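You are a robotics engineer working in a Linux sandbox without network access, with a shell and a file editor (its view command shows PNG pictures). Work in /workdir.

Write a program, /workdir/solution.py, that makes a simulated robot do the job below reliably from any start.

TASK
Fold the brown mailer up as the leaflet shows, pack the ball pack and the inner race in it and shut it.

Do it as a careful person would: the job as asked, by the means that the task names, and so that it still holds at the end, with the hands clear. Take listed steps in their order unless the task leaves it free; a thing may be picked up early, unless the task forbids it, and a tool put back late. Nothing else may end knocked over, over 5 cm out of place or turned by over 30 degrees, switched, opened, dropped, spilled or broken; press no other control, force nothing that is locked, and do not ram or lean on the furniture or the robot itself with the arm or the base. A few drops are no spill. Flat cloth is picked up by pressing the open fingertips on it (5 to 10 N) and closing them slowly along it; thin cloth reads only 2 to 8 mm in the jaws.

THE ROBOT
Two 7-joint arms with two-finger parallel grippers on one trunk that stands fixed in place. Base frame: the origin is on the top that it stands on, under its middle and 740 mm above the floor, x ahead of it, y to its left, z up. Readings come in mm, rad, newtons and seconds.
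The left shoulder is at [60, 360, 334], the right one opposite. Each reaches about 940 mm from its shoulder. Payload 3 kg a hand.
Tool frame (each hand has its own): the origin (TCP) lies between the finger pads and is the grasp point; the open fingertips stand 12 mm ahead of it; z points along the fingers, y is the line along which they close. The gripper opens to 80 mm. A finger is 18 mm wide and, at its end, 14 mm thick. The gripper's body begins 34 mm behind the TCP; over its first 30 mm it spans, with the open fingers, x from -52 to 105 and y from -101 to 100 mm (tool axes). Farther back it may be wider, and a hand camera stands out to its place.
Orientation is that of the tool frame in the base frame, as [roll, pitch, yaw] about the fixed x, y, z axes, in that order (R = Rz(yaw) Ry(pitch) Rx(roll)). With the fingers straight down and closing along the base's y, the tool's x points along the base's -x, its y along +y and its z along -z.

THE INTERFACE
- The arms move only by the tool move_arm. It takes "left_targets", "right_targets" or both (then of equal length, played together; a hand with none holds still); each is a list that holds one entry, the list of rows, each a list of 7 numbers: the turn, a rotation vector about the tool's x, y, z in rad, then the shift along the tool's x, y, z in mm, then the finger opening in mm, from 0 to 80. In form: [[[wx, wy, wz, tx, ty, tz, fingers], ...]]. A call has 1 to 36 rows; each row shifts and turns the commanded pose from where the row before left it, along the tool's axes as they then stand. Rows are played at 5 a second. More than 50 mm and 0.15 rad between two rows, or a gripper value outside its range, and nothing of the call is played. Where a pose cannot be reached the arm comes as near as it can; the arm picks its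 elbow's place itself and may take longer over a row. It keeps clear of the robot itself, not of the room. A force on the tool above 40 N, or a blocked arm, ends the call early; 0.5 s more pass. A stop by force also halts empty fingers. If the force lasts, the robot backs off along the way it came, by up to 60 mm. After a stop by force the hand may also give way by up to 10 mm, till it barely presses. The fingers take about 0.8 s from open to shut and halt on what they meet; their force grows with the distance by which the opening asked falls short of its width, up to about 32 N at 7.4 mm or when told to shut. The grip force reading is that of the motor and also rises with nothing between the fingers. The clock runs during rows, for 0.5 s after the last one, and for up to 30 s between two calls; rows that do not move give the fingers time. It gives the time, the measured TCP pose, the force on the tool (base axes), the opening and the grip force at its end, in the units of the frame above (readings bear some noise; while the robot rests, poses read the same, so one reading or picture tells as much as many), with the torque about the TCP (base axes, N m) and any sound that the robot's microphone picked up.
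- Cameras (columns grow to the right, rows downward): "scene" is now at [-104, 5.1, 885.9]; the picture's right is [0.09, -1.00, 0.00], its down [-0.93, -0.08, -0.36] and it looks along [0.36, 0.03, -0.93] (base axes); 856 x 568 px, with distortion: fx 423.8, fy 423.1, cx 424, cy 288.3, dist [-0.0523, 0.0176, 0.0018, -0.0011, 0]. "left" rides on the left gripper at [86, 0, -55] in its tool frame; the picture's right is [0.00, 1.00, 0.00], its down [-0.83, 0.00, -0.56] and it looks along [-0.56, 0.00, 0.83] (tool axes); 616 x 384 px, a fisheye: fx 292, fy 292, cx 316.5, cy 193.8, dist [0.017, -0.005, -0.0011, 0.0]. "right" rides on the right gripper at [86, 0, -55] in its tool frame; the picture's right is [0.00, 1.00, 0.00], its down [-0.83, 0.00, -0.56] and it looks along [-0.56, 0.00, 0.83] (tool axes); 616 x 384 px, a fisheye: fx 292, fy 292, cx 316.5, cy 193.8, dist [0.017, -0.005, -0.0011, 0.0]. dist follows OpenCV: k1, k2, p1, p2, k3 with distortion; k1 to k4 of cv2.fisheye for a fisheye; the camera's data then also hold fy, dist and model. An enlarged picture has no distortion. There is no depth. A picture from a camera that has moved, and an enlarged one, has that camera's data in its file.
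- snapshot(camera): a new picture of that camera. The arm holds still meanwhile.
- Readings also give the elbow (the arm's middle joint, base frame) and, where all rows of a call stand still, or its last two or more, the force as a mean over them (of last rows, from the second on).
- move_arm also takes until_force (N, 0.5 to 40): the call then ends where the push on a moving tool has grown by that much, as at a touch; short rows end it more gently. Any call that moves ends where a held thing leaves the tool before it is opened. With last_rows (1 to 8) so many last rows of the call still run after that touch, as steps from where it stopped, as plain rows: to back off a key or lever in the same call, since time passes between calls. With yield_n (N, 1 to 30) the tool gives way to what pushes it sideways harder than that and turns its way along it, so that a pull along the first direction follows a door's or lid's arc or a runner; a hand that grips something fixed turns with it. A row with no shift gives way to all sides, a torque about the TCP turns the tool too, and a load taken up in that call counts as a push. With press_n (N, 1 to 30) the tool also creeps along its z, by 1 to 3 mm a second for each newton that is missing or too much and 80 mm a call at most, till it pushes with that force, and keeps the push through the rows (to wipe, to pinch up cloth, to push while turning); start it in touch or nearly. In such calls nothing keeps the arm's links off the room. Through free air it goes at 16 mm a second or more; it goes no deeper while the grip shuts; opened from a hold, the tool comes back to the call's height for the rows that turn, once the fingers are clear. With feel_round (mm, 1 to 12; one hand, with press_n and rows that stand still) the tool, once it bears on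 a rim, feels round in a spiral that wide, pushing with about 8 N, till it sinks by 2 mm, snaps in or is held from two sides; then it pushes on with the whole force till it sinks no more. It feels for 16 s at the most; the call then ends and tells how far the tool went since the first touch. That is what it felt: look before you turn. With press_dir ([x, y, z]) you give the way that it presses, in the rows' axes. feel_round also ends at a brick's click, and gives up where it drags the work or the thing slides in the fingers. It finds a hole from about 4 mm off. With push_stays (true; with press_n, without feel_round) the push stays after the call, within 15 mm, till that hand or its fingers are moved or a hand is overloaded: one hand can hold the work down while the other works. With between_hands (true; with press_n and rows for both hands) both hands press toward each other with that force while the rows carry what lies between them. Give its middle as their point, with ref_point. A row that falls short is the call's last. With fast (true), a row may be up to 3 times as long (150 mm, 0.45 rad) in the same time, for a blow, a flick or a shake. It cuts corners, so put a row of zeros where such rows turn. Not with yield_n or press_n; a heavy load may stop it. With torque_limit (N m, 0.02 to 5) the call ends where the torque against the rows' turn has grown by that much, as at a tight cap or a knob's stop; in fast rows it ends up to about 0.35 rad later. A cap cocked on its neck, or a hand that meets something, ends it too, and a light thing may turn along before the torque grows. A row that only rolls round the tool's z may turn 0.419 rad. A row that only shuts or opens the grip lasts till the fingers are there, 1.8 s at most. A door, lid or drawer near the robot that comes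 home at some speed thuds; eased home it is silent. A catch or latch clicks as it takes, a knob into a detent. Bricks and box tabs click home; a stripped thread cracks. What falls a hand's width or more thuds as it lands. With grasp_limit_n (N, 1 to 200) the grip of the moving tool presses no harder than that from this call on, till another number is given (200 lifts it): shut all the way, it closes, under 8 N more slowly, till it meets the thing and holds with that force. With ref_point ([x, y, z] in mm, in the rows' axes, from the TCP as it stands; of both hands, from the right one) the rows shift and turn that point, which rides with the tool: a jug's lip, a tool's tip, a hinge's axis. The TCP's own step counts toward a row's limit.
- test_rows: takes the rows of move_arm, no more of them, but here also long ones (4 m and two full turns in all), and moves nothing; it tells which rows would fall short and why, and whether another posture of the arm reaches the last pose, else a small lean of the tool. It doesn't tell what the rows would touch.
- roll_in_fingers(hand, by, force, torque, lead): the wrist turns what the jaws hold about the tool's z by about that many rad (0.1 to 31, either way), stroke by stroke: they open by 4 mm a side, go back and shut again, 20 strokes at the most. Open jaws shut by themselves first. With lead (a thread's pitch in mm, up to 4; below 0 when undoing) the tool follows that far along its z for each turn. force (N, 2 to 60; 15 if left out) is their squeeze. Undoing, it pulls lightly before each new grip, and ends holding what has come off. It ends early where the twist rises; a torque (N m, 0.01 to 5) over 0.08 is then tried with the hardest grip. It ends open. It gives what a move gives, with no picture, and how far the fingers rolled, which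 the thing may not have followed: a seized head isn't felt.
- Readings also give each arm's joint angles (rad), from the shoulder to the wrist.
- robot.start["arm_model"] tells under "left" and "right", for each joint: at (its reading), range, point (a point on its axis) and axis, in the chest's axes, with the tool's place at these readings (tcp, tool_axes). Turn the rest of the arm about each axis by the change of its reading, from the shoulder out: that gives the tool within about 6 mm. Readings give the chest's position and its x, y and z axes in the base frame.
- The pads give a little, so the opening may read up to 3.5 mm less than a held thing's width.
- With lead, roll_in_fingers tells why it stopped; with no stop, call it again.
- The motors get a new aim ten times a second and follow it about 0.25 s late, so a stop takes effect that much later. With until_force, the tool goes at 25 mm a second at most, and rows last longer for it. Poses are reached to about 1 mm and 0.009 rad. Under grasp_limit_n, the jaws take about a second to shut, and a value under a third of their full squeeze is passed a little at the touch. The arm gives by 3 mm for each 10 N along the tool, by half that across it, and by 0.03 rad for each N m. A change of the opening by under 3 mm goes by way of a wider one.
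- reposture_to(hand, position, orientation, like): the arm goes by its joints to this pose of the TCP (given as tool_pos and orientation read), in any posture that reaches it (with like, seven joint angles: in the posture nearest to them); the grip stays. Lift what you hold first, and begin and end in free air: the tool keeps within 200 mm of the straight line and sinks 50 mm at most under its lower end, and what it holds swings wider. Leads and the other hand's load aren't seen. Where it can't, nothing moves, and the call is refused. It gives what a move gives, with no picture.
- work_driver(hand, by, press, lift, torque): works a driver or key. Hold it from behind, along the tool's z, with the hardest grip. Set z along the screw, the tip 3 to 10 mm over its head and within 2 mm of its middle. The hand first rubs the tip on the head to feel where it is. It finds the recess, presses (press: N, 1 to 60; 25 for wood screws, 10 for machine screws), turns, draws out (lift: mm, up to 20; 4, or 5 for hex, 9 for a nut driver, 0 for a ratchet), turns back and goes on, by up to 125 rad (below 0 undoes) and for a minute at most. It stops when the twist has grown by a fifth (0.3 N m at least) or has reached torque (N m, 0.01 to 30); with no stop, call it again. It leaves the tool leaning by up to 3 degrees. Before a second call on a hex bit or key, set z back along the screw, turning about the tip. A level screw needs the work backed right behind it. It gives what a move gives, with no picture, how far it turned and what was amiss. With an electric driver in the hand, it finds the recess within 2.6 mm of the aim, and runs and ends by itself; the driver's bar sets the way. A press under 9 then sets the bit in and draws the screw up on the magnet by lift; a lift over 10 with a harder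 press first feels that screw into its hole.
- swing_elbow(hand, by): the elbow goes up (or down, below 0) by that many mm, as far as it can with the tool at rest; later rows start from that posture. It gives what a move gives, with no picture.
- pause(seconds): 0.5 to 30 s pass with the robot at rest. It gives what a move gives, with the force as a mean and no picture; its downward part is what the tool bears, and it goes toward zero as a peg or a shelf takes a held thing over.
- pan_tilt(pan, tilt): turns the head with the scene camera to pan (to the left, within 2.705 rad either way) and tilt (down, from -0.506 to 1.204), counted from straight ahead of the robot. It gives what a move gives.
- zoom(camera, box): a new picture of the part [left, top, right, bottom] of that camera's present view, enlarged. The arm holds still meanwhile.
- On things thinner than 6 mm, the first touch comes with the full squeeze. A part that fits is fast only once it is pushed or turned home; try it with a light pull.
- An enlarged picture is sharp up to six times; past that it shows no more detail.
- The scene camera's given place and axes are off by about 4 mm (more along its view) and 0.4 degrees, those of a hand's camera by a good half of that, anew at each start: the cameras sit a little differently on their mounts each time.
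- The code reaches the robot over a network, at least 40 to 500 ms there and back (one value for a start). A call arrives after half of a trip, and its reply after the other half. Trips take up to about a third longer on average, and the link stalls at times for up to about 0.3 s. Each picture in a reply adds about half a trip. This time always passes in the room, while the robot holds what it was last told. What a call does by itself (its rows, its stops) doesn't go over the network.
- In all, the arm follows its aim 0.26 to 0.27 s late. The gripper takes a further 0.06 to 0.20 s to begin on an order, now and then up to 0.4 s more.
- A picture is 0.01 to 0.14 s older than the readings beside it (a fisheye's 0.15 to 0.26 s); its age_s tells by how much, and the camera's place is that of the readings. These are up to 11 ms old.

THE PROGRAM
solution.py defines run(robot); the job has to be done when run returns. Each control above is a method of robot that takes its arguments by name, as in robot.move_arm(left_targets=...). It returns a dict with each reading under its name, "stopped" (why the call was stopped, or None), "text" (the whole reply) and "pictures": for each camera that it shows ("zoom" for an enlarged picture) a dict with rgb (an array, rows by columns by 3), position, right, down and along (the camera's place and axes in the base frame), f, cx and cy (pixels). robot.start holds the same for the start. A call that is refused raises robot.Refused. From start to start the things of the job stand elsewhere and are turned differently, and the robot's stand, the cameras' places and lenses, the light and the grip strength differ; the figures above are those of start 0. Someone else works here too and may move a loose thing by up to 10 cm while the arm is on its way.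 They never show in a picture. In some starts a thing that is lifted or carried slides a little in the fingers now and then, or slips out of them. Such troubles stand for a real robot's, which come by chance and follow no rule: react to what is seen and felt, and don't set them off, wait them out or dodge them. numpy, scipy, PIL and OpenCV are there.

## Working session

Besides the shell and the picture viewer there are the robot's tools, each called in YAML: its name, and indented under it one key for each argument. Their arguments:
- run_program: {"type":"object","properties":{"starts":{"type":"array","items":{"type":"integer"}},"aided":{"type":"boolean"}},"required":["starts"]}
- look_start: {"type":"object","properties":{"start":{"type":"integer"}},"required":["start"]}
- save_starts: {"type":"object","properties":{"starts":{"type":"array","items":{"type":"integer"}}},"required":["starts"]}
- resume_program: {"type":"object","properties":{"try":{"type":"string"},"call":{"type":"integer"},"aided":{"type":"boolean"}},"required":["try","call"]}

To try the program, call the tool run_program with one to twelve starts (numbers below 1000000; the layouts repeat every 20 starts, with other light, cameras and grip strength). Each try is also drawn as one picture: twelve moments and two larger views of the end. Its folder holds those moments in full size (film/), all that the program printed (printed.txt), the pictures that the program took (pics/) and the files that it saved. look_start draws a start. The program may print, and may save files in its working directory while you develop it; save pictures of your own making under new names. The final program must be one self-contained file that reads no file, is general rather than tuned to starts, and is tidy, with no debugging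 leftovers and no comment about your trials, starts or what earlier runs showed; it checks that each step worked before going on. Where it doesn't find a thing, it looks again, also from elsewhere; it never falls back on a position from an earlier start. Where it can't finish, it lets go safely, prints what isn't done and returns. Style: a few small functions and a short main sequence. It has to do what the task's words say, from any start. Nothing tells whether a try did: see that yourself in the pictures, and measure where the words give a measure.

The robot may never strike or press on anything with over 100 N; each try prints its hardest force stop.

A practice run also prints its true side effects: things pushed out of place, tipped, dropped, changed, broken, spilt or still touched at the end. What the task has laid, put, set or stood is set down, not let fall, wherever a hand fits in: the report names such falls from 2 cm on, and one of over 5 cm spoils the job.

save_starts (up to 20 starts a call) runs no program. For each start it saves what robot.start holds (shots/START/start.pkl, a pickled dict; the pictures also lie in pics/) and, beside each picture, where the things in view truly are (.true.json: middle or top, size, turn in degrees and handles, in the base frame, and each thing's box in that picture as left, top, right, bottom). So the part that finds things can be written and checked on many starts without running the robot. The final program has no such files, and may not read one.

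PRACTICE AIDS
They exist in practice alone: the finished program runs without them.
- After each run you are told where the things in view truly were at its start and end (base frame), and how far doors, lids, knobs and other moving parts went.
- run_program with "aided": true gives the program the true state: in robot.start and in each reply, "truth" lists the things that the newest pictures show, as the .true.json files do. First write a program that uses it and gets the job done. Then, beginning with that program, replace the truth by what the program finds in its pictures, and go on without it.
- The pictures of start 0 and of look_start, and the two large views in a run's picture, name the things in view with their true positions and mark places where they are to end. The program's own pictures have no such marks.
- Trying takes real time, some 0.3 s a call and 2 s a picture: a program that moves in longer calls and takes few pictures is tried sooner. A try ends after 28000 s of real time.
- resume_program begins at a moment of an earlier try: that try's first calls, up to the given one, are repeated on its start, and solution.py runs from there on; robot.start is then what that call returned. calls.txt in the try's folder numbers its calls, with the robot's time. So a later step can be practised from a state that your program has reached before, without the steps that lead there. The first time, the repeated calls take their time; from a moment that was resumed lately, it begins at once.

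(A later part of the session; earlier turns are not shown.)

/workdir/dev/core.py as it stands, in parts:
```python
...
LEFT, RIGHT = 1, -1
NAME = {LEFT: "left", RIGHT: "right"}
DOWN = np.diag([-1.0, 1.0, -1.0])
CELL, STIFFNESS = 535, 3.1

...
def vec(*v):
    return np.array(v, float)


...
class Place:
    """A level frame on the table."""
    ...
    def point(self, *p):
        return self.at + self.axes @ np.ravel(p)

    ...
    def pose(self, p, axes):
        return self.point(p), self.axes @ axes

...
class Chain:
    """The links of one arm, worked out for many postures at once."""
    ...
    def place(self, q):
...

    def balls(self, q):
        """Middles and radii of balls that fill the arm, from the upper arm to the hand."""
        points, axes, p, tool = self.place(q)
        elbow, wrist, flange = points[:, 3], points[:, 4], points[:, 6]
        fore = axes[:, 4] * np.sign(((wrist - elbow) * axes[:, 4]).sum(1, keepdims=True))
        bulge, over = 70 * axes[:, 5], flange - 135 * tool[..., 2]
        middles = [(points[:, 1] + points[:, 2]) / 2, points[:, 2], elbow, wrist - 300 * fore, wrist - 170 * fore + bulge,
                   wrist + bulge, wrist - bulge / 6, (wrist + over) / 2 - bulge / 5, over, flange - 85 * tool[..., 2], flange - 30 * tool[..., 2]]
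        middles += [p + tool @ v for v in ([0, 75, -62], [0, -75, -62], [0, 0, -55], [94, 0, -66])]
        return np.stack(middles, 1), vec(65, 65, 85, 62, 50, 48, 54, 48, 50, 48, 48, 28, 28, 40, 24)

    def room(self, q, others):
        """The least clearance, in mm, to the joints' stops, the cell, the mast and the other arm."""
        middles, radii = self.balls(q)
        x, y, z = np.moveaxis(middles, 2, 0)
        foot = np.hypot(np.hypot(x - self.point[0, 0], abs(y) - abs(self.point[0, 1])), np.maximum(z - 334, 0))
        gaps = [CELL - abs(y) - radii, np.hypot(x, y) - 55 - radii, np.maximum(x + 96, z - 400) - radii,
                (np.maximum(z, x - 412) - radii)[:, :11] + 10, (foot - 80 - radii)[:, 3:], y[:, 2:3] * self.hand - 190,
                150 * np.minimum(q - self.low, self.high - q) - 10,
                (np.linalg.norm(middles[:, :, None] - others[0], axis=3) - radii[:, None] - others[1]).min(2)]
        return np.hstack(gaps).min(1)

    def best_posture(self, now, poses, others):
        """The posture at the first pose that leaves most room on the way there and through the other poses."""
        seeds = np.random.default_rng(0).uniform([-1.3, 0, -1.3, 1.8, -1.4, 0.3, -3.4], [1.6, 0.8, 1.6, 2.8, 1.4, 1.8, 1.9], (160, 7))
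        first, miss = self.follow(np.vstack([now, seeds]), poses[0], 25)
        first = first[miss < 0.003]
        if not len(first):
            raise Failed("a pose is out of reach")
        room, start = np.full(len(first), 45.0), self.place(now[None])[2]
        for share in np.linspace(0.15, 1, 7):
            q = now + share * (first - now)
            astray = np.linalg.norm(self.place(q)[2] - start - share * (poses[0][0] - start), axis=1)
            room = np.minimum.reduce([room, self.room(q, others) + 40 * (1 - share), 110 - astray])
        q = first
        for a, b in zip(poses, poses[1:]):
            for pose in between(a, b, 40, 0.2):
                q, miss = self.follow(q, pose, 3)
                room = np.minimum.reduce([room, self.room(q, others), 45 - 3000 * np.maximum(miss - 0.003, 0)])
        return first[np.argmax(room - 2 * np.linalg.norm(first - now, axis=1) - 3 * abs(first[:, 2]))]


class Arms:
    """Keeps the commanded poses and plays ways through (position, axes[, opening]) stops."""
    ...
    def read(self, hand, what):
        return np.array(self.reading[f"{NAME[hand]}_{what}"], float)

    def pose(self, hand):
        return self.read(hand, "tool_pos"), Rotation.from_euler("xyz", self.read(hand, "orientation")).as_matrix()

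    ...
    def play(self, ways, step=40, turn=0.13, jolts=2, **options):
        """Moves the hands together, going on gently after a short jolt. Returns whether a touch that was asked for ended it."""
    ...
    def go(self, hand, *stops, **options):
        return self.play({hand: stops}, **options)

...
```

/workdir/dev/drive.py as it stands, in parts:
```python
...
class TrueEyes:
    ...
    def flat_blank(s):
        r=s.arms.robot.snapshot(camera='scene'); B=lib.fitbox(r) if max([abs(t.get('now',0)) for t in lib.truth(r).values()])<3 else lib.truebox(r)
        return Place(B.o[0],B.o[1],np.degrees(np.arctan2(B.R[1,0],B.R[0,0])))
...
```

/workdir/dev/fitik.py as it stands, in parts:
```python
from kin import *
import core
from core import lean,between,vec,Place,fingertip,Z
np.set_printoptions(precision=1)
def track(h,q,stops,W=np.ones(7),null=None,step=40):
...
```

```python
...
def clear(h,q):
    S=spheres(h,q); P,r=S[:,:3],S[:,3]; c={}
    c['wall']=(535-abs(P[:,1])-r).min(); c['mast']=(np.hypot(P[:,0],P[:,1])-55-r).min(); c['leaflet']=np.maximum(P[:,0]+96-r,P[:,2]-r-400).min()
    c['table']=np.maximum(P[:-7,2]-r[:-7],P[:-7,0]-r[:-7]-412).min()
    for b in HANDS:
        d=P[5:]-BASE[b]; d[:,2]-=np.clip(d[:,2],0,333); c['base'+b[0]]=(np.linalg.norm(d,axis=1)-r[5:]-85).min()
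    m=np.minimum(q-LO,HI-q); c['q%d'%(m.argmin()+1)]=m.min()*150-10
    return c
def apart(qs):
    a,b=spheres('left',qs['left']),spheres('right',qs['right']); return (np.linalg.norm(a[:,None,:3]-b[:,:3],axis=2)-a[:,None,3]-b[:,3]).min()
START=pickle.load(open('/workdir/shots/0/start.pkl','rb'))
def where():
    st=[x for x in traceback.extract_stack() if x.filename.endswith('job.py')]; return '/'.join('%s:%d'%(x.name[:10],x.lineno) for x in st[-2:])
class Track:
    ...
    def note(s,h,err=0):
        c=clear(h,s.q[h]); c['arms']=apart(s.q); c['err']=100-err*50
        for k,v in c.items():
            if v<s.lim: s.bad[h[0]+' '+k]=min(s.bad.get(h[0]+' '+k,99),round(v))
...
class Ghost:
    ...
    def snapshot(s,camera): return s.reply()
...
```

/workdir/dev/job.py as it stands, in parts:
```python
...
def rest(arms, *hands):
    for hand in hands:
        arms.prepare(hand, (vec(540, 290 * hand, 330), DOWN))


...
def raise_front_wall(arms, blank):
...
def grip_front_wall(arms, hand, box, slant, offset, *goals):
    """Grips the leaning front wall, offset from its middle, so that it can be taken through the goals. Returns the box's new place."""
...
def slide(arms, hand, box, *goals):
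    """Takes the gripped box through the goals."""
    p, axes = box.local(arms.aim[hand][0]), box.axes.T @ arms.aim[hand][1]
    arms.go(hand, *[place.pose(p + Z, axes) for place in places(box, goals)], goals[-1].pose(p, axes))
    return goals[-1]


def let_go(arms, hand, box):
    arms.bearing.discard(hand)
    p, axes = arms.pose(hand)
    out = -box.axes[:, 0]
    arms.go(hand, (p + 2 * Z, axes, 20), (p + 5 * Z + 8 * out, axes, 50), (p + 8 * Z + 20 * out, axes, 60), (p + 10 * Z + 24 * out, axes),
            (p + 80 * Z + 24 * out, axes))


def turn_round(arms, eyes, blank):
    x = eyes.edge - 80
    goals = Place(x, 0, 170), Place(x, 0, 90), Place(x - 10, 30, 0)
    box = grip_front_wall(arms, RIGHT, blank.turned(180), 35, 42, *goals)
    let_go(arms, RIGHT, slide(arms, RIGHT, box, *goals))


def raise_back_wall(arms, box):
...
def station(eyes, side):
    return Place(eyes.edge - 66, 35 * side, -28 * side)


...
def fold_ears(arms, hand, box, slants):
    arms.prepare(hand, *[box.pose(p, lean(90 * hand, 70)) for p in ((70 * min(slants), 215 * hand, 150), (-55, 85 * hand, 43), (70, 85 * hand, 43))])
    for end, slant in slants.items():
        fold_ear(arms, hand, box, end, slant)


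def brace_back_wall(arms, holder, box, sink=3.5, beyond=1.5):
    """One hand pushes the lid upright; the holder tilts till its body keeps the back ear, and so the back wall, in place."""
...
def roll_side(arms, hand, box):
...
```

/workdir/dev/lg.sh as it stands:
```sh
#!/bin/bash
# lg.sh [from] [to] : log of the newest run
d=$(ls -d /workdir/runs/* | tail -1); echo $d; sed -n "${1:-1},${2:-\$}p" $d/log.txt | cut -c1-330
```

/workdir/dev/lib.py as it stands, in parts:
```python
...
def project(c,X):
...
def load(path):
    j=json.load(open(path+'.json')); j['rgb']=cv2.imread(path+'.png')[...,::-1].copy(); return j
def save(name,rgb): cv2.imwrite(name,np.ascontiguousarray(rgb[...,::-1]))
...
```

```bash
cd /workdir; dev/lg.sh 17 | sed 's/ \[[-0-9.,]*\]//; s/stopped in //; s/the force on the tool//' | cut -c1-230
```

```text
/workdir/runs/041_start0
17 166 repo grip_front_w:95 r p[386.5,88.4,184.4] F[0,0,0] g0.0  | F54 @311,24,2 y105 t0
18 168 move grip_front_w:96 r p[376.3,83.9,35.5] F[1,0,0] g56.5   | F54 @311,24,2 y105 t0
19 170 move grip_front_w:97 r p[376.2,85.0,39.3] F[-1,0,9]T0.23 g2.9   | F89 @332,31,2 y106 t0
20 171 move grip_front_w:99 r p[376.6,83.6,39.4] F[1,0,2]T0.21 g2.9   | F89 @332,30,2 y105 t0
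21 179 move slide:107 r p[329.2,-62.6,39.9] F[0,0,0] g2.9   | F89 @319,6,2 y333 t0
22 183 move slide:107 r p[254.5,-13.8,39.3] F[0,0,2]T0.37 g2.9   | F89 @311,27,2 y270 t0
23 186 move let_go:115 r p[232.0,-16.3,119.4] F[0,0,1] g60.0   | F54 @322,27,2 y272 t0
24 0 snap    | F54 @322,27,2 y272 t0
25 190 repo hold_down:47 r p[298.1,35.9,144.6] F[0,-2,1] g60.0  | F54 @322,27,2 y272 t0
26 191 move hold_down:48 r p[299.2,36.1,19.0] F[0,1,0] g60.0   | F54 @322,27,2 y272 t0
27 194 move hold_down:49 r p[298.5,36.2,15.4] F[0,0,0] g60.0  row 7 (right hand):  changed by as much as  | F54 @322,27,2 y272 t0
28 196 move hold_down:50 r p[298.5,36.2,15.2] F[-3,-4,15] g60.1   | F54 @322,27,2 y272 t0
29 200 repo raise_back_w:134 l p[558.2,196.3,132.9] F[1,-1,1] g59.6  | F54 @322,27,2 y272 t0
30 202 move raise_back_w:135 l p[508.0,166.4,-31.3] F[-1,0,0] g0.0  r p[298.6,36.4,15.2] F[-2,-4,14] g60.1   | F54 @322,27,2 y272 t0
31 208 move raise_back_w:136 l p[377.9,154.9,139.9] F[2,0,1] g0.0  r p[298.8,36.7,15.2] F[0,-2,14] g60.1   | lw10 F54 B90 L7 @322,27,2 y271 t0
32 211 move raise_back_w:137 l p[508.0,160.7,60.8] F[-1,-1,0] g0.0  r p[298.8,36.7,15.2] F[0,-3,15] g60.1   | lw3 F54 B38 @322,27,2 y271 t0
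33 213 move raise_back_w:138 l p[521.6,204.5,190.9] F[0,1,0] g0.0  r p[298.9,36.7,15.2] F[0,-2,13] g60.1   | F54 B38 lw3 @322,27,2 y271 t0
34 215 move lift_off:55 r p[298.9,36.7,124.7] F[0,0,0] g60.0   | F54 lw3 B38 @322,27,2 y271 t0
35 218 repo rest:8 l p[540.3,290.2,330.2] F[0,0,0] g0.0  | F54 B38 lw3 @322,27,2 y271 t0
36 220 repo rest:8 r p[540.3,-290.2,330.3] F[1,1,-1] g60.0  | lw3 B38 @322,27,2 y271 t0
37 0 snap    | lw3 B38 @322,27,2 y271 t0
38 224 repo grip_front_w:95 r p[233.1,-5.0,184.7] F[0,0,0] g60.0  | F54 B38 @322,27,2 y271 t0
39 227 move grip_front_w:96 r p[244.3,-3.6,34.3] F[0,0,0] g55.6   | F54 B38 @322,27,2 y271 t0
40 229 move grip_front_w:97 r p[245.0,-2.6,37.8] F[0,1,8]T0.42 g2.8   | F90 B36 @301,28,2 y272 t0
41 230 move grip_front_w:99 r p[244.3,-3.7,37.9] F[0,0,3]T0.21 g2.8   | F90 B36 @300,27,2 y271 t0
42 233 move slide:107 r p[269.3,35.8,37.9] F[0,0,2]T0.28 g2.8   | F90 B35 @333,35,2 y242 t0
43 0 snap    | F90 B35 @333,35,2 y242 t0
44 236 repo fold_ears:165 l p[496.8,191.7,150.1] F[1,0,0] g0.0  | F90 B36 lw2 @333,35,2 y242 t0
45 238 move fold_ear:156 l p[502.8,103.9,21.5] F[0,0,0] g0.0  r p[268.9,35.7,37.8] F[0,0,3]T0.42 g2.8   | F90 lw2 B35 @333,35,2 y242 t0
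46 242 move fold_ear:157 l p[421.3,110.9,53.5] F[1,0,-1] g0.0  r p[269.1,35.7,37.7] F[0,0,5] g2.9   | lbe87 F90 lw2 B46 @333,35,2 y242 t0
47 245 move fold_ear:159 l p[451.8,66.8,33.6] F[-1,2,0] g65.9  r p[269.3,35.5,37.7] F[1,-1,3]T0.25 g2.7   | lbe117 F90 lw2 B33 @333,34,2 y241 t0
48 249 move fold_ear:160 l p[452.3,66.6,33.4] F[1,0,0] g16.8  r p[269.2,35.6,37.7] F[0,-1,4]T0.42 g2.4   | lbe168 F90 B42 @333,34,2 y241 t0
49 252 move fold_ear:161 l p[507.1,171.0,33.5] F[0,1,0] g0.0  r p[269.1,36.0,37.7] F[0,0,2]T0.24 g2.8   | F90 lbe91 B35 @333,35,2 y242 t0
50 255 repo rest:8 l p[539.5,289.9,330.3] F[-1,0,0] g0.0  | F90 B35 lbe91 @333,35,2 y242 t0
51 259 move slide:107 r p[298.1,-86.9,37.6] F[0,2,6]T0.35 g2.8   | F90 B36 lbe91 @335,-34,2 y298 t0
52 262 move let_go:115 r p[276.7,-97.2,117.4] F[2,0,0] g59.9   | F52 B35 lbe91 @331,-37,34 y295 t35
53 265 repo rest:8 r p[455.6,-177.1,206.2] F[0,0,0] g59.9 stopped (right hand): the arm was blocked; the commanded pose is now the me heard: thud |  @868,38,-667 y235 t167
54 0 snap    |  @868,38,-667 y235 t167
55 0 snap    |  @868,38,-667 y235 t167
```

```bash
cd /workdir; dev/lg.sh 38 38; dev/lg.sh 53 53 | tail -1; python - <<'E'
from PIL import Image
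import glob
f=sorted(glob.glob('runs/041_start0/film/*.png')); print(f[-4:])
S=Image.new('RGB',(1280,400))
for i,k in enumerate((-3,-1)): S.paste(Image.open(f[k]),(640*i,0))
S.save('pics/m.png')
E
```

```text
/workdir/runs/041_start0
38 224 repo grip_front_w:95 r p[233.1,-5.0,184.7] F[0,0,0] g60.0 [0.2,-0.4,1.0,2.8,0.8,0.5,-1.0]  | F54 B38 @322,27,2 y271 t0
53 265 repo rest:8 r p[455.6,-177.1,206.2] F[0,0,0] g59.9 [-1.6,0.3,2.0,2.6,-0.4,0.7,-0.3] stopped (right hand): the arm was blocked; the commanded pose is now the me heard: thud |  @868,38,-667 y235 t167
['runs/041_start0/film/08_233s.png', 'runs/041_start0/film/09_249s.png', 'runs/041_start0/film/10_265s.png', 'runs/041_start0/film/11_266s.png']
```

View /workdir/pics/m.png

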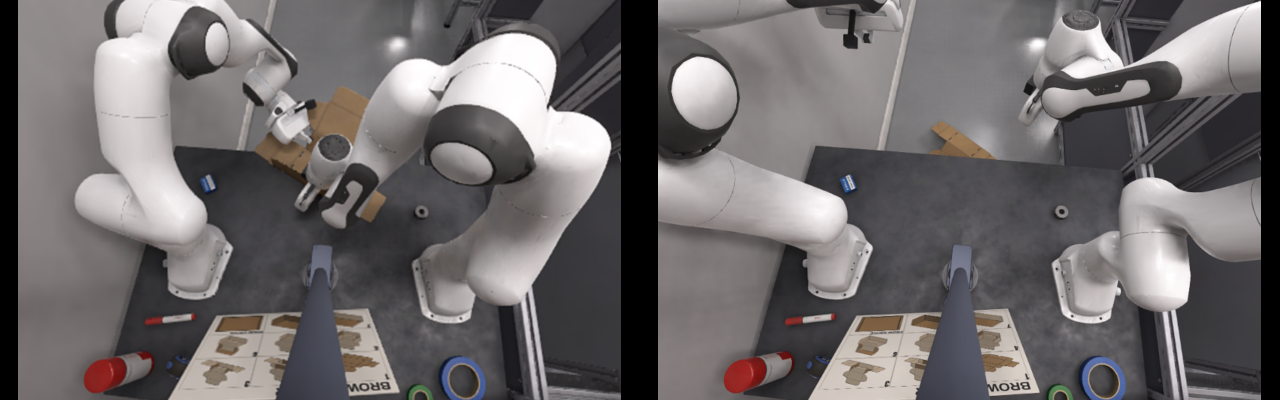

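```bash
cd /workdir/dev
python - <<'E'
from core import *
from ghost import START,clear
np.set_printoptions(precision=0,suppress=True)
c=Chain(START,RIGHT); q=np.array([[-1.6,0.3,2.0,2.6,-0.4,0.7,-0.3]])
M,r=c.balls(q); print(M[0,:4],535-abs(M[0,:4,1])-r[:4]); print(clear('right',q[0]))
E
```

```text
[[  59. -407.  485.]
 [  57. -453.  636.]
 [ 133. -423.  646.]
 [ 238. -372.  632.]] [ 63.  17.  27. 101.]
{'wall': np.float64(16.433401497114346), 'mast': np.float64(262.09093377940417), 'leaflet': np.float64(89.18214703913), 'table': np.float64(268.6617403500512), 'basel': np.float64(478.95441045914026), 'baser': np.float64(163.7890252704471), 'q4': np.float64(55.54999999999997)}
```

```bash
cd /workdir/dev; python - <<'E'
from lib import *
S=pickle.load(open('/workdir/shots/0/start.pkl','rb')); out=[]
for cam in ('scene','right'):
    c=S['pictures'][cam]; im=cv2.resize(c['rgb'],None,fx=1.5,fy=1.5)
    for y in (-535,535):
      for z,col in ((0,(255,0,0)),(330,(0,255,0)),(-740,(255,255,0))):
        P=np.array([[x,y,z] for x in range(-200,1200,50)],float); d=(P-c['position'])@c['along']; u=project(c,P[d>30])*1.5
        for p in u: cv2.circle(im,tuple(np.clip(p,-5000,5000).astype(int).tolist()),2,col,-1)
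    out.append(im)
a=out[0][:, 640:]; b=cv2.copyMakeBorder(out[1],0,a.shape[0]-out[1].shape[0],0,0,0)
save('../pics/m.png',np.hstack([a,b]))
E
```

```text
(no output)
```

View /workdir/pics/m.png

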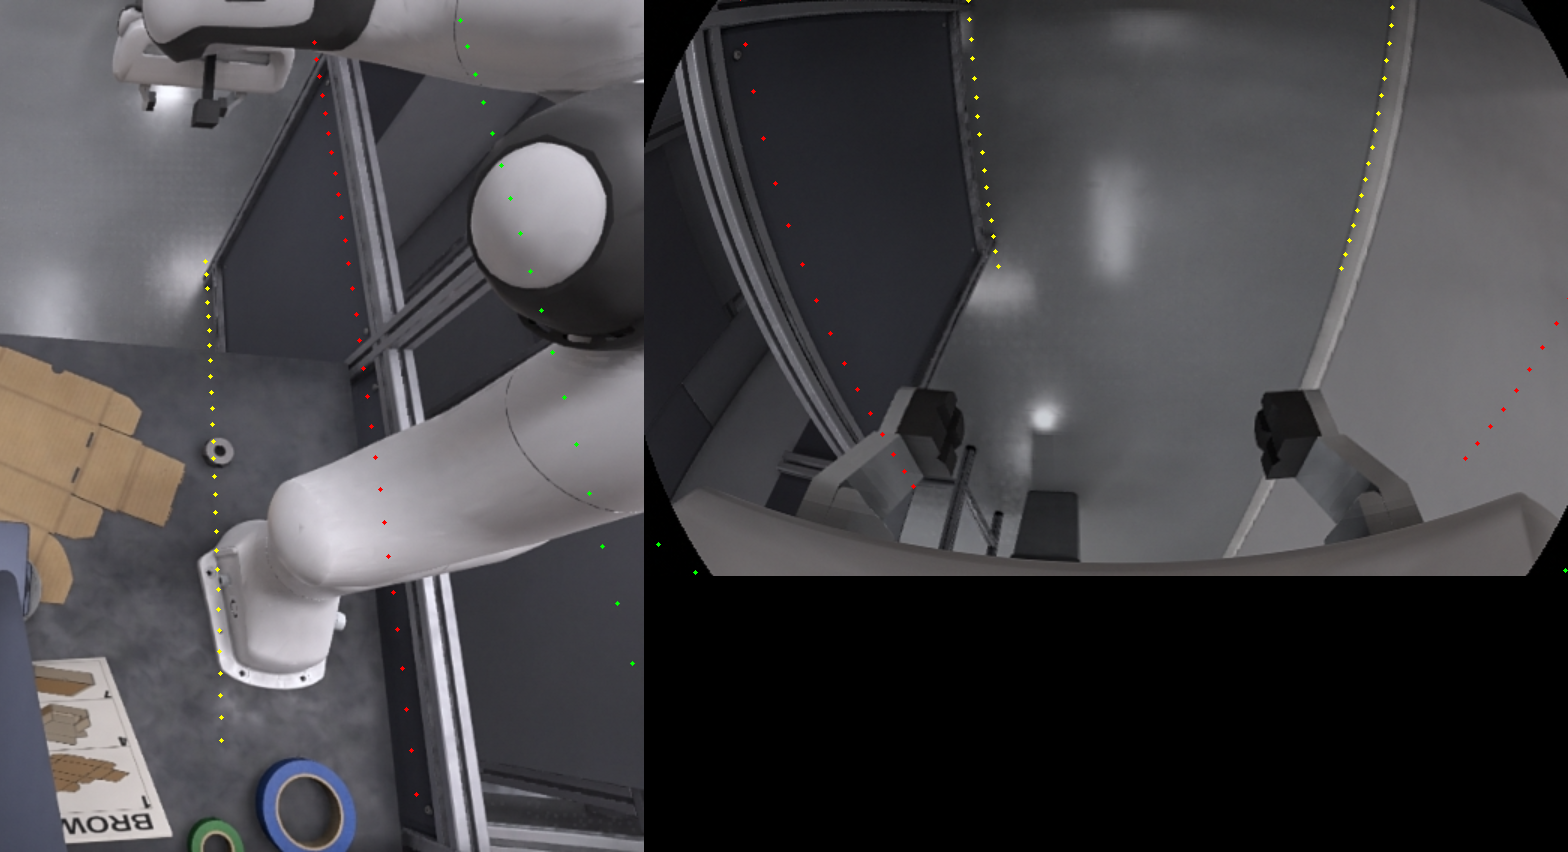

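```bash
cd /workdir/dev; python - <<'E'
s=open('core.py').read()
a=s.index("    def balls(self"); b=s.index("    def best_posture")
s=s[:a]+'''    def balls(self, q):
        """Middles and radii of balls that fill the arm, from the upper arm to the hand."""
        points, axes, p, tool = self.place(q)
        elbow, wrist, flange, along = points[:, 3], points[:, 4], points[:, 6], tool[..., 2]
        fore = axes[:, 4] * np.sign(((wrist - elbow) * axes[:, 4]).sum(1, keepdims=True))
        bulge, over = 70 * axes[:, 5], flange - 135 * along
        balls = [((points[:, 1] + points[:, 2]) / 2, 62), (points[:, 2], 60), (elbow + 62 * axes[:, 3], 56), (elbow - 62 * axes[:, 3], 56),
                 (wrist - 290 * fore, 58), (wrist - 170 * fore + 0.8 * bulge, 48), (wrist + bulge, 52), (wrist - bulge / 6, 52),
                 ((wrist + over) / 2 - bulge / 5, 46), (over, 48), (flange - 85 * along, 46), (flange - 30 * along, 46)]
        balls += [(p + tool @ ball[:3], ball[3]) for ball in ([0, 75, -62, 28], [0, -75, -62, 28], [0, 0, -55, 36], [94, 0, -66, 24])]
        return np.stack([ball[0] for ball in balls], 1), vec(*[ball[1] for ball in balls])

    def gaps(self, q, others):
        """Clearances in mm to all that the arm has to keep off."""
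        middles, radii = self.balls(q)
        x, y, z = np.moveaxis(middles, 2, 0)
        foot = np.hypot(np.hypot(x - self.point[0, 0], abs(y) - abs(self.point[0, 1])), np.maximum(z - 334, 0))
        return {"cell": CELL - abs(y) - radii, "post": np.hypot(x - 425, y + CELL) - 35 - radii, "mast": np.hypot(x, y) - 45 - radii,
                "leaflet": np.maximum(x + 96, z - 400) - radii, "table": (np.maximum(z, x - 412) - radii)[:, :12] + 10,
                "foot": (foot - 80 - radii)[:, 4:], "elbow": y[:, 2:4] * self.hand - 110, "twist": 150 * (1.7 - abs(q[:, 2:3])),
                "stops": 150 * np.minimum(q - self.low, self.high - q),
                "arm": (np.linalg.norm(middles[:, :, None] - others[0], axis=3) - radii[:, None] - others[1]).min(2)}

    def room(self, q, others):
        return np.hstack(list(self.gaps(q, others).values())).min(1)

'''+s[b:]
s=s.replace("self.room(q, others) + 40 * (1 - share)","self.room(q, others) + max(0.4 - share, 0) * 60")
s=s.replace("CELL, STIFFNESS = 535","CELL, STIFFNESS = 538")
open('core.py','w').write(s)
s=open('ghost.py').read()
s=s.replace("        c=clear(h,s.q[h]); c['arms']=apart(s.q); c['err']=100-err*50","        o='left' if h=='right' else 'right'; c={k:v.min() for k,v in CH[h].gaps(s.q[h][None],CH[o].balls(s.q[o][None])).items()}; c['err']=100-err*50")
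s=s.replace("def where():","import core\nCH={n:core.Chain(START,h) for h,n in core.NAME.items()}\ndef where():").replace("lim=10;","lim=15;")
open('ghost.py','w').write(s)
s=open('job.py').read()
a=s.index("def let_go"); b=s.index("def turn_round")
s=s[:a]+'''def let_go(arms, hand, opening=70):
    arms.bearing.discard(hand)
    p, axes = arms.pose(hand)
    arms.go(hand, *[(p + Z, axes, opening)] * 6)
    arms.go(hand, (p + 80 * Z, axes))


'''+s[b:]
s=s.replace("    let_go(arms, RIGHT, slide(arms, RIGHT, box, *goals))","    slide(arms, RIGHT, box, *goals)\n    let_go(arms, RIGHT)").replace("Place(x - 10, 30, 0)","Place(x - 26, 30, 0)")
open('job.py','w').write(s)
E
cat > stages.py <<'E'
from drive import *
def walls(arms,eyes):
    rest(arms,LEFT,RIGHT)
    raise_front_wall(arms,eyes.flat_blank()); turn_round(arms,eyes,eyes.flat_blank())
    raise_back_wall(arms,eyes.box()); rest(arms,LEFT,RIGHT)
OFF=40
def middle(eyes): return Place(eyes.edge-45,-20,0)
def ear(arms,eyes):
    here=station(eyes,LEFT)
    box=slide(arms,RIGHT,grip_front_wall(arms,RIGHT,eyes.box(),35,OFF,here,middle(eyes)),here); eyes.box()
    fold_ears(arms,LEFT,box,{1:52}); rest(arms,LEFT); slide(arms,RIGHT,box,middle(eyes))
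def right_ears(arms,eyes):
    here=station(eyes,RIGHT)
    box=grip_front_wall(arms,LEFT,middle(eyes),0,84,here); let_go(arms,RIGHT,40); rest(arms,RIGHT)
    slide(arms,LEFT,box,here); eyes.box()
    fold_ears(arms,RIGHT,here,{-1:0,1:53}); eyes.box()
def right_roll(arms,eyes):
    box=station(eyes,RIGHT)
    brace_back_wall(arms,LEFT,box); arms.robot.snapshot(camera='right')
    roll_side(arms,RIGHT,box); print(arms.reading['text'][:300],end='')
    arms.robot.snapshot(camera='right')
    rest(arms,RIGHT); let_go(arms,LEFT,40); rest(arms,LEFT)
E
cat > g6.py <<'E'
from stages import *
import stages,ghost,itertools
from multiprocessing import Pool
ghost.Track.quiet=True
def f(a):
    dx,y,hd,my,mh=a; edge=394
    stages.station=lambda e,side: Place(e.edge+dx,y*side,-hd*side)
    stages.middle=lambda e: Place(e.edge-45,my,mh)
    class E:
        def box(): return Place(edge-85,30,0)
    E.edge=edge
    G=ghost.Ghost(); arms=Arms(G); rest(arms,LEFT,RIGHT)
    try: ear(arms,E); right_ears(arms,E); right_roll(arms,E)
    except Failed as e: return a,str(e)
    return a,{k:v for k,v in G.T.worst.items() if v[0]<15}
for r in Pool(2).imap(f,[(dx,y,hd,-20,0) for dx,y,hd in itertools.product((-62,-45),(0,25),(22,28,35))]): print(*r)
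E
python g6.py | grep -v '^$'
```

```text
(-62, 0, 22, -20, 0) {'l twist': (-93, 'let_go:115'), 'l cell': (1, 'rest:8')}
(-62, 0, 28, -20, 0) {'l twist': (-158, 'let_go:115'), 'l cell': (-48, 'rest:8')}
(-62, 0, 35, -20, 0) {}
(-62, 25, 22, -20, 0) {'r post': (0, 'fold_ears:165')}
(-62, 25, 28, -20, 0) {}
(-62, 25, 35, -20, 0) {'l arm': (-7, 'grip_front:95'), 'r arm': (12, 'grip_front:96')}
(-45, 0, 22, -20, 0) {}
(-45, 0, 28, -20, 0) {}
(-45, 0, 35, -20, 0) {'l cell': (-46, 'grip_front:95'), 'l twist': (-46, 'grip_front:95')}
(-45, 25, 22, -20, 0) {'r post': (3, 'fold_ears:165')}
(-45, 25, 28, -20, 0) {}
(-45, 25, 35, -20, 0) {}
```

```bash
cd /workdir/dev; sed -i 's/return Place(eyes.edge - 66, 35 \* side, -28 \* side)/return Place(eyes.edge - 48, 15 * side, -28 * side)/' job.py; cat > g5.py <<'E'
from stages import *
from ghost import Ghost
for edge in (388,400,411):
    print('edge',edge)
    class E:
        def box(): return Place(edge-85,30,0)
        def flat_blank(): return Place(edge-70,10,(edge-400)*0.8)
    E.edge=edge
    G=Ghost(); arms=Arms(G)
    walls(arms,E); ear(arms,E); right_ears(arms,E); right_roll(arms,E)
E
python g5.py; cat > lg.sh <<'E'
#!/bin/bash
# lg.sh [from] [to] : log of the newest run (Q=1 keeps joint angles)
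d=${D:-$(ls -d /workdir/runs/* | tail -1)}; echo $d; sed -n "${1:-1},${2:-\$}p" $d/log.txt | { [ -n "$Q" ] && cat || sed 's/ \[[-0-9.,]*\]//'; } | sed 's/stopped in //; s/the force on the tool//; s/ move / /; s/  */ /g' | cut -c1-260
E
```

```text
edge 388
  [arm] grip_front:95 {'astray': 80} {}
  [arm] grip_front:96 {'r mast': 14} {'r': [0.8, 0.3, 0.4, 2.8, 0.5, -0.1, -0.9]}
  [arm] grip_front:95 {'astray': 73} {}
  [arm] rest:8 {'astray': 76} {}
edge 400
  [arm] grip_front:95 {'astray': 77} {}
  [arm] rest:8 {'astray': 75} {}
edge 411
  [arm] grip_front:95 {'astray': 75} {}
  [arm] rest:8 {'astray': 78} {}
```

resume_program:
  try: "025_start0"
  call: 44
  aided: true

```text
start 0: the program ran to its end; ended at 376 s after 101 calls; force stops 0; side effects: none; picture: runs/042_start0/film.png
truly, at the start (base frame, mm): brown mailer middle [230.0, -18.0, 2.0], turned 71.0 degrees; ball pack middle [259.0, 381.0, 10.0], turned 33.0 degrees; brown mailer inside top [226.0, -16.0, 3.0], turned 71.0 degrees; inner race middle [225.0, -296.0, 10.0], turned 119.0 degrees; brown mailer front wall middle [314.0, -46.0, 2.0], turned to 0.0 degrees (shut 90.0, open 0.0); brown mailer right front ear middle [350.0, 63.0, 2.0], turned to -0.0 degrees (shut 90.0, open 0.0); brown mailer left front ear middle [276.0, -155.0, 2.0], turned to -0.0 degrees (shut 90.0, open 0.0); brown mailer right inner wall middle [293.0, 169.0, 2.0], turned to 0.0 degrees (shut 90.0, open 0.0); brown mailer right wall top middle [282.0, 136.0, 2.0], turned to 0.0 degrees (shut 90.0, open 0.0)
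truly, at the end (base frame, mm): brown mailer middle [735.0, -179.0, -653.0], turned -148.0 degrees; ball pack middle [259.0, 381.0, 10.0], turned 33.0 degrees; brown mailer inside top [733.0, -175.0, -653.0], turned -148.0 degrees; inner race middle [225.0, -296.0, 10.0], turned 119.0 degrees
truly, parts that move: brown mailer front wall turns from 90 (shut) to 0 (open) degrees: 0 at the start, 0 to 107.5 on the way, 51.8 at the end; brown mailer right front ear turns from 90 (shut) to 0 (open) degrees: -0 at the start, -0 to 159.6 on the way, 84.7 at the end; brown mailer left front ear turns from 90 (shut) to 0 (open) degrees: -0 at the start, -1.9 to 1.3 on the way, -0.3 at the end; brown mailer right inner wall turns from 90 (shut) to 0 (open) degrees: 0 at the start, 0 to 111.4 on the way, 65.2 at the end; brown mailer right wall top turns from 90 (shut) to 0 (open) degrees: 0 at the start, -0.1 to 77.3 on the way, 54.1 at the end; brown mailer left back ear turns from 90 (shut) to 0 (open) degrees: 0 at the start, 0 to 167.4 on the way, 86.3 at the end; brown mailer left wall top turns from 90 (shut) to 0 (open) degrees: 1.3 at the start, 0.7 to 1.3 on the way, 0.7 at the end; brown mailer left outer wall turns from 90 (shut) to 0 (open) degrees: -0 at the start, -0 to 1.3 on the way, 0.5 at the end
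time: 365.0
left_tool_pos: [263.7, 33.3, 37.8]
left_orientation: [-3.04, 0.173, 2.082]
left_force: [-1.0, -1.1, 5.0]
left_wrist_torque: [0.26, -0.42, -0.03]
left_finger_gap: 3.5
left_gripper_force: 32.0
left_joint angles: [0.517, 0.354, 0.546, 2.782, 0.56, -0.136, -0.613]
left_elbow: [192.8, 237.4,
```

```bash
cd /workdir; dev/lg.sh 22 25; dev/lg.sh 49
```

```text
/workdir/runs/042_start0
22 184 slide:107 r p[237.2,-12.0,38.4] F[-4,-4,17] g2.9 | F90 @294,31,2 y270 t0
23 187 let_go:114 r p[236.9,-11.2,38.9] F[1,0,0] g69.6 | F54 @304,31,2 y271 t0
24 188 let_go:115 r p[237.5,-12.6,117.8] F[0,1,0] g69.6 | F54 @304,31,2 y271 t0
25 0 snap | F54 @304,31,2 y271 t0
/workdir/runs/042_start0
49 252 fold_ear:160 l p[470.6,46.6,32.1] F[0,1,-1] g16.8 r p[282.5,6.2,37.3] F[-3,-2,8]T0.19 g2.6 | lbe167 F90 B41 @352,15,2 y241 t0
50 256 fold_ear:161 l p[525.7,150.1,32.3] F[0,-1,-1] g0.0 r p[282.5,6.5,37.2] F[-1,-1,4]T0.39 g2.6 | F90 lbe91 B35 @352,16,2 y242 t0
51 259 repo rest:8 l p[540.3,289.9,329.8] F[0,0,0] g0.0 | F90 B35 lbe91 @352,16,2 y242 t0
52 262 slide:107 r p[298.1,-59.7,37.0] F[-2,-1,9]T0.36 g2.5 | F90 B35 lbe91 @355,-19,2 y270 t0
53 265 repo grip_front_w:95 l p[298.5,64.0,188.9] F[-1,1,0] g0.0 | F90 B35 lbe91 @355,-19,2 y270 t0
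54 267 grip_front_w:96 l p[299.1,64.3,38.8] F[0,1,0] g56.3 r p[298.0,-59.9,36.8] F[-1,-1,6] g2.5 | F90 lbe91 B35 @355,-19,2 y270 t0
55 270 grip_front_w:97 l p[298.8,64.4,39.0] F[-1,2,0]T0.34 g2.5 r p[298.4,-59.7,36.8] F[0,1,8] g2.5 | F90 lbe91 B35 @355,-19,2 y270 t0
56 271 grip_front_w:99 l p[298.6,64.1,38.8] F[-2,0,2]T0.39 g2.5 r p[298.2,-60.0,36.7] F[-1,-2,12] g2.5 | F90 lbe91 B35 @355,-20,2 y270 t0
57 274 let_go:114 l p[298.7,64.4,38.8] F[-1,-1,1] g2.5 r p[297.8,-59.5,37.2] F[-1,0,1] g39.7 | F90 lbe91 B35 @356,-19,2 y270 t0
58 275 let_go:115 l p[298.6,64.2,38.8] F[0,0,2] g2.5 r p[298.6,-59.2,116.7] F[0,0,1] g39.7 | F90 lbe91 B35 @356,-19,2 y270 t0
59 278 repo rest:8 r p[539.6,-290.2,329.8] F[0,0,-1] g39.7 | F90 lbe91 B35 @356,-19,2 y270 t0
60 280 slide:107 l p[263.3,32.6,38.4] F[-1,-1,0] g2.5 | F89 lbe91 B35 @353,-14,2 y298 t0
61 0 snap | F89 lbe91 B35 @353,-14,2 y298 t0
62 284 repo fold_ears:165 r p[391.0,-237.5,149.8] F[0,0,-1] g39.7 | F89 lbe91 B35 @353,-14,2 y298 t0
63 285 fold_ear:156 l p[263.7,32.7,38.4] F[0,0,1]T0.18 g2.5 r p[342.7,-178.9,43.3] F[0,0,0] g0.0 | F89 lbe91 B35 @353,-14,2 y298 t0
64 289 fold_ear:157 l p[263.4,32.8,38.4] F[-1,0,0] g2.5 r p[384.5,-120.8,43.2] F[0,0,0] g0.0 | rfe86 F89 lbe91 B36 @353,-14,2 y298 t0
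65 291 fold_ear:159 l p[263.6,33.1,38.3] F[-2,2,6] g2.5 r p[344.3,-114.1,44.1] F[1,-1,0] g66.0 | rfe122 F89 lbe91 B36 @353,-14,2 y298 t0
66 294 fold_ear:160 l p[263.5,32.8,38.3] F[-2,0,2] g2.5 r p[344.5,-113.1,43.9] F[2,0,0] g10.8 | rfe160 F89 lbe91 B36 @353,-15,2 y298 t0
67 298 fold_ear:161 l p[263.6,32.9,38.4] F[0,0,1] g2.6 r p[399.1,-218.1,43.1] F[0,1,0] g0.2 | F89 rfe85 lbe91 B36 @353,-14,2 y298 t0
68 300 fold_ear:156 l p[263.7,32.8,38.3] F[1,0,1]T0.23 g2.5 r p[522.2,-84.4,18.2] F[0,0,-1] g0.2 | F89 lbe91 B36 @353,-14,2 y298 t0
69 303 fold_ear:157 l p[263.6,32.9,38.3] F[-1,1,4] g2.5 r p[442.2,-90.3,54.6] F[2,0,0] g0.2 | rbe87 rfe85 F90 lbe91 B54 @353,-15,2 y298 t0
70 306 fold_ear:159 l p[263.6,33.1,38.2] F[-2,1,6]T0.24 g2.6 r p[471.5,-46.7,32.5] F[0,0,1] g66.1 | rbe118 F89 B33 rfe85 lbe91 @354,-13,2 y299 t0
71 310 fold_ear:160 l p[263.6,33.1,38.2] F[-3,1,6]T0.25 g2.6 r p[472.0,-46.5,32.3] F[1,0,0] g20.9 | rbe154 F89 B39 rfe85 lbe91 @354,-13,2 y299 t0
72 313 fold_ear:161 l p[263.6,32.9,38.2] F[1,0,1]T0.27 g2.6 r p[526.3,-150.6,31.7] F[0,1,0] g0.0 | F89 rbe89 lbe91 rfe85 @353,-14,2 y298 t0
73 0 snap | F89 rbe89 lbe91 rfe85 @353,-14,2 y298 t0
74 316 brace_back_w:180 l p[262.2,32.7,38.6] F[-2,0,2] g2.5 r p[578.6,-46.7,51.2] F[0,0,1] g0.0 | F86 rbe88 lbe91 B36 rfe85 @353,-13,2 y298 t0
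75 318 brace_back_w:181 l p[262.1,32.7,38.5] F[0,-1,2]T0.17 g2.5 r p[551.2,-60.7,98.5] F[0,-1,-1] g0.0 | rw4 F86 lbe91 rbe88 B52 rfe85 @354,-13,2 y298 t0
76 321 brace_back_w:181 l p[262.0,32.7,38.5] F[0,-2,3] g2.5 r p[509.9,-83.1,129.9] F[1,0,-1] g0.0 | rw7 F90 lbe91 rbe88 B68 @353,-13,5 y298 t4
77 323 brace_back_w:181 l p[261.8,32.6,38.5] F[-2,0,4]T0.23 g2.5 r p[472.6,-102.4,140.6] F[1,0,-1] g0.0 | rw7 F92 lbe91 rbe88 L4 B83 @353,-14,8 y298 t6
78 325 brace_back_w:182 l p[263.6,32.8,38.5] F[-3,2,11]T0.24 g2.5 | rw7 F92 lbe91 rbe88 L4 B87 @351,-16,2 y297 t0
79 327 brace_back_w:182 l p[264.5,33.6,38.3] F[0,-4,7]T0.74 g3.1 | rw7 F92 lbe90 rbe88 L5 B87 @352,-15,2 y297 t0
80 329 brace_back_w:183 l p[264.5,33.5,38.7] F[1,0,6]T0.70 g2.8 r p[550.3,-182.9,134.1] F[0,0,-1] g0.0 | F92 lbe88 B84 rfe85 @353,-14,2 y298 t0
81 0 snap | F92 lbe88 B84 rfe85 @353,-14,2 y298 t0
82 333 repo roll_side:196 r p[480.2,-268.7,112.4] F[0,0,0] g0.0 | F92 lbe89 B83 rfe85 @353,-14,2 y298 t0
83 335 roll_side:197 l p[264.2,34.1,39.3] F[-5,4,11]T1.38 g2.8 r p[455.6,-221.7,-8.6] F[1,-3,0] g0.0 | F92 lbe90 B82 rfe85 @352,-14,2 y298 t1
84 338 roll_side:198 l p[268.0,36.8,41.7] F[0,0,2]T0.24 g2.7 r p[447.3,-206.5,66.2] F[0,0,-2] g0.0 | ri7 rt8 F91 ro24 lbe86 rfe85 rbe88 B40 @356,-11,4 y299 t2
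85 341 roll_side:198 l p[267.9,36.9,41.2] F[0,1,1]T0.16 g2.7 r p[425.6,-166.1,109.1] F[0,0,0] g49.9 | ri6 rt6 F92 ro67 rfe89 lbe86 rbe88 B40 @356,-10,3 y299 t2
86 344 roll_side:198 l p[268.1,36.9,41.3] F[-1,0,0]T0.18 g2.7 r p[413.0,-141.4,126.0] F[0,1,0] g79.9 | ri6 rt6 F92 ro89 rfe90 lbe86 rbe89 B40 @356,-10,3 y299 t2
87 346 roll_side:199 l p[267.8,37.2,41.0] F[0,1,1]T0.23 g2.7 r p[396.9,-112.0,104.6] F[1,0,2] g80.0 | rt47 ri13 ro90 rfe90 F92 rbe91 lbe86 B39 @356,-9,3 y299 t1
88 350 roll_side:199 l p[268.2,36.4,41.1] F[0,1,1]T0.31 g2.8 r p[392.4,-102.5,67.4] F[-1,0,2] g72.7 | rt72 ro90 rfe90 ri50 F91 rbe90 lbe86 B38 @357,-9,2 y299 t1
89 351 roll_side:199 l p[268.5,35.5,41.4] F[0,0,2]T0.22 g2.7 r p[387.0,-93.8,44.1] F[-2,1,1] g36.2 | ro88 ri78 rfe89 rt77 rbe88 F91 lbe86 B38 @357,-11,3 y299 t1
90 353 roll_side:200 l p[268.7,35.3,41.5] F[1,0,1] g2.7 r p[388.7,-97.0,44.0] F[0,0,1] g12.2 row 3 (right hand): the held thing left the tool; the commanded | ri110 ro90 rfe90 rt69 rbe90 F91 lbe86 B38 @357,-12,3 y299 t2
91 356 roll_side:200 l p[264.3,33.8,38.1] F[1,-1,7]T0.57 g3.5 r p[387.7,-95.1,43.8] F[0,1,0] g14.6 | ri107 ro90 rfe90 rt68 rbe89 F91 lbe86 B38 @354,-12,2 y299 t0
92 359 roll_side:201 l p[264.0,33.6,38.0] F[-1,1,16]T0.56 g3.5 r p[388.5,-95.3,37.9] F[-1,2,0] g11.0 | ri110 ro90 rfe90 rt68 rbe90 F91 lbe86 B38 @353,-12,2 y299 t0
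93 361 roll_side:201 l p[263.9,33.7,37.9] F[-1,-1,11]T0.55 g3.5 r p[388.6,-95.4,36.1] F[-2,0,6] g11.0 | ri110 ro90 rfe90 rt68 rbe90 F91 lbe86 B38 @353,-12,2 y299 t0
94 363 roll_side:202 l p[263.9,33.7,37.9] F[-2,1,13]T0.66 g3.5 r p[388.7,-95.5,36.1] F[-3,-2,6]T0.42 g9.0 | ri111 ro90 rfe90 rt69 rbe90 F91 lbe86 B38 @353,-12,2 y299 t0
95 365 roll_side:203 l p[263.7,33.3,37.8] F[-1,-1,5]T0.49 g3.5 r p[388.4,-96.2,141.9] F[-1,-1,0] g39.9 | rt56 F91 ri74 ro86 rfe89 lbe86 rbe89 B38 @353,-13,2 y299 t0
96 0 snap | rt56 F91 ri74 ro86 rfe89 lbe86 rbe89 B38 @353,-13,2 y299 t0
97 368 repo rest:8 r p[540.4,-290.2,330.6] F[0,0,0] g39.9 | F92 lbe86 ri73 B38 rfe89 ro86 rt54 @353,-13,2 y299 t0
98 370 let_go:114 l p[263.5,34.0,37.8] F[0,1,1] g40.7 | F53 lbe86 B38 rfe85 ri65 ro51 rbe86 @360,-9,6 y296 t7
99 372 let_go:115 l p[265.6,34.5,116.8] F[0,0,0] g40.7 | F52 lbe86 rfe85 B37 ri65 ro50 rbe86 @367,-7,35 y303 t38
100 375 repo rest:8 l p[539.6,290.5,330.2] F[0,0,0] g40.7 heard: thud, thud | @735,-179,-653 y212 t161
101 0 snap | @735,-179,-653 y212 t161
```

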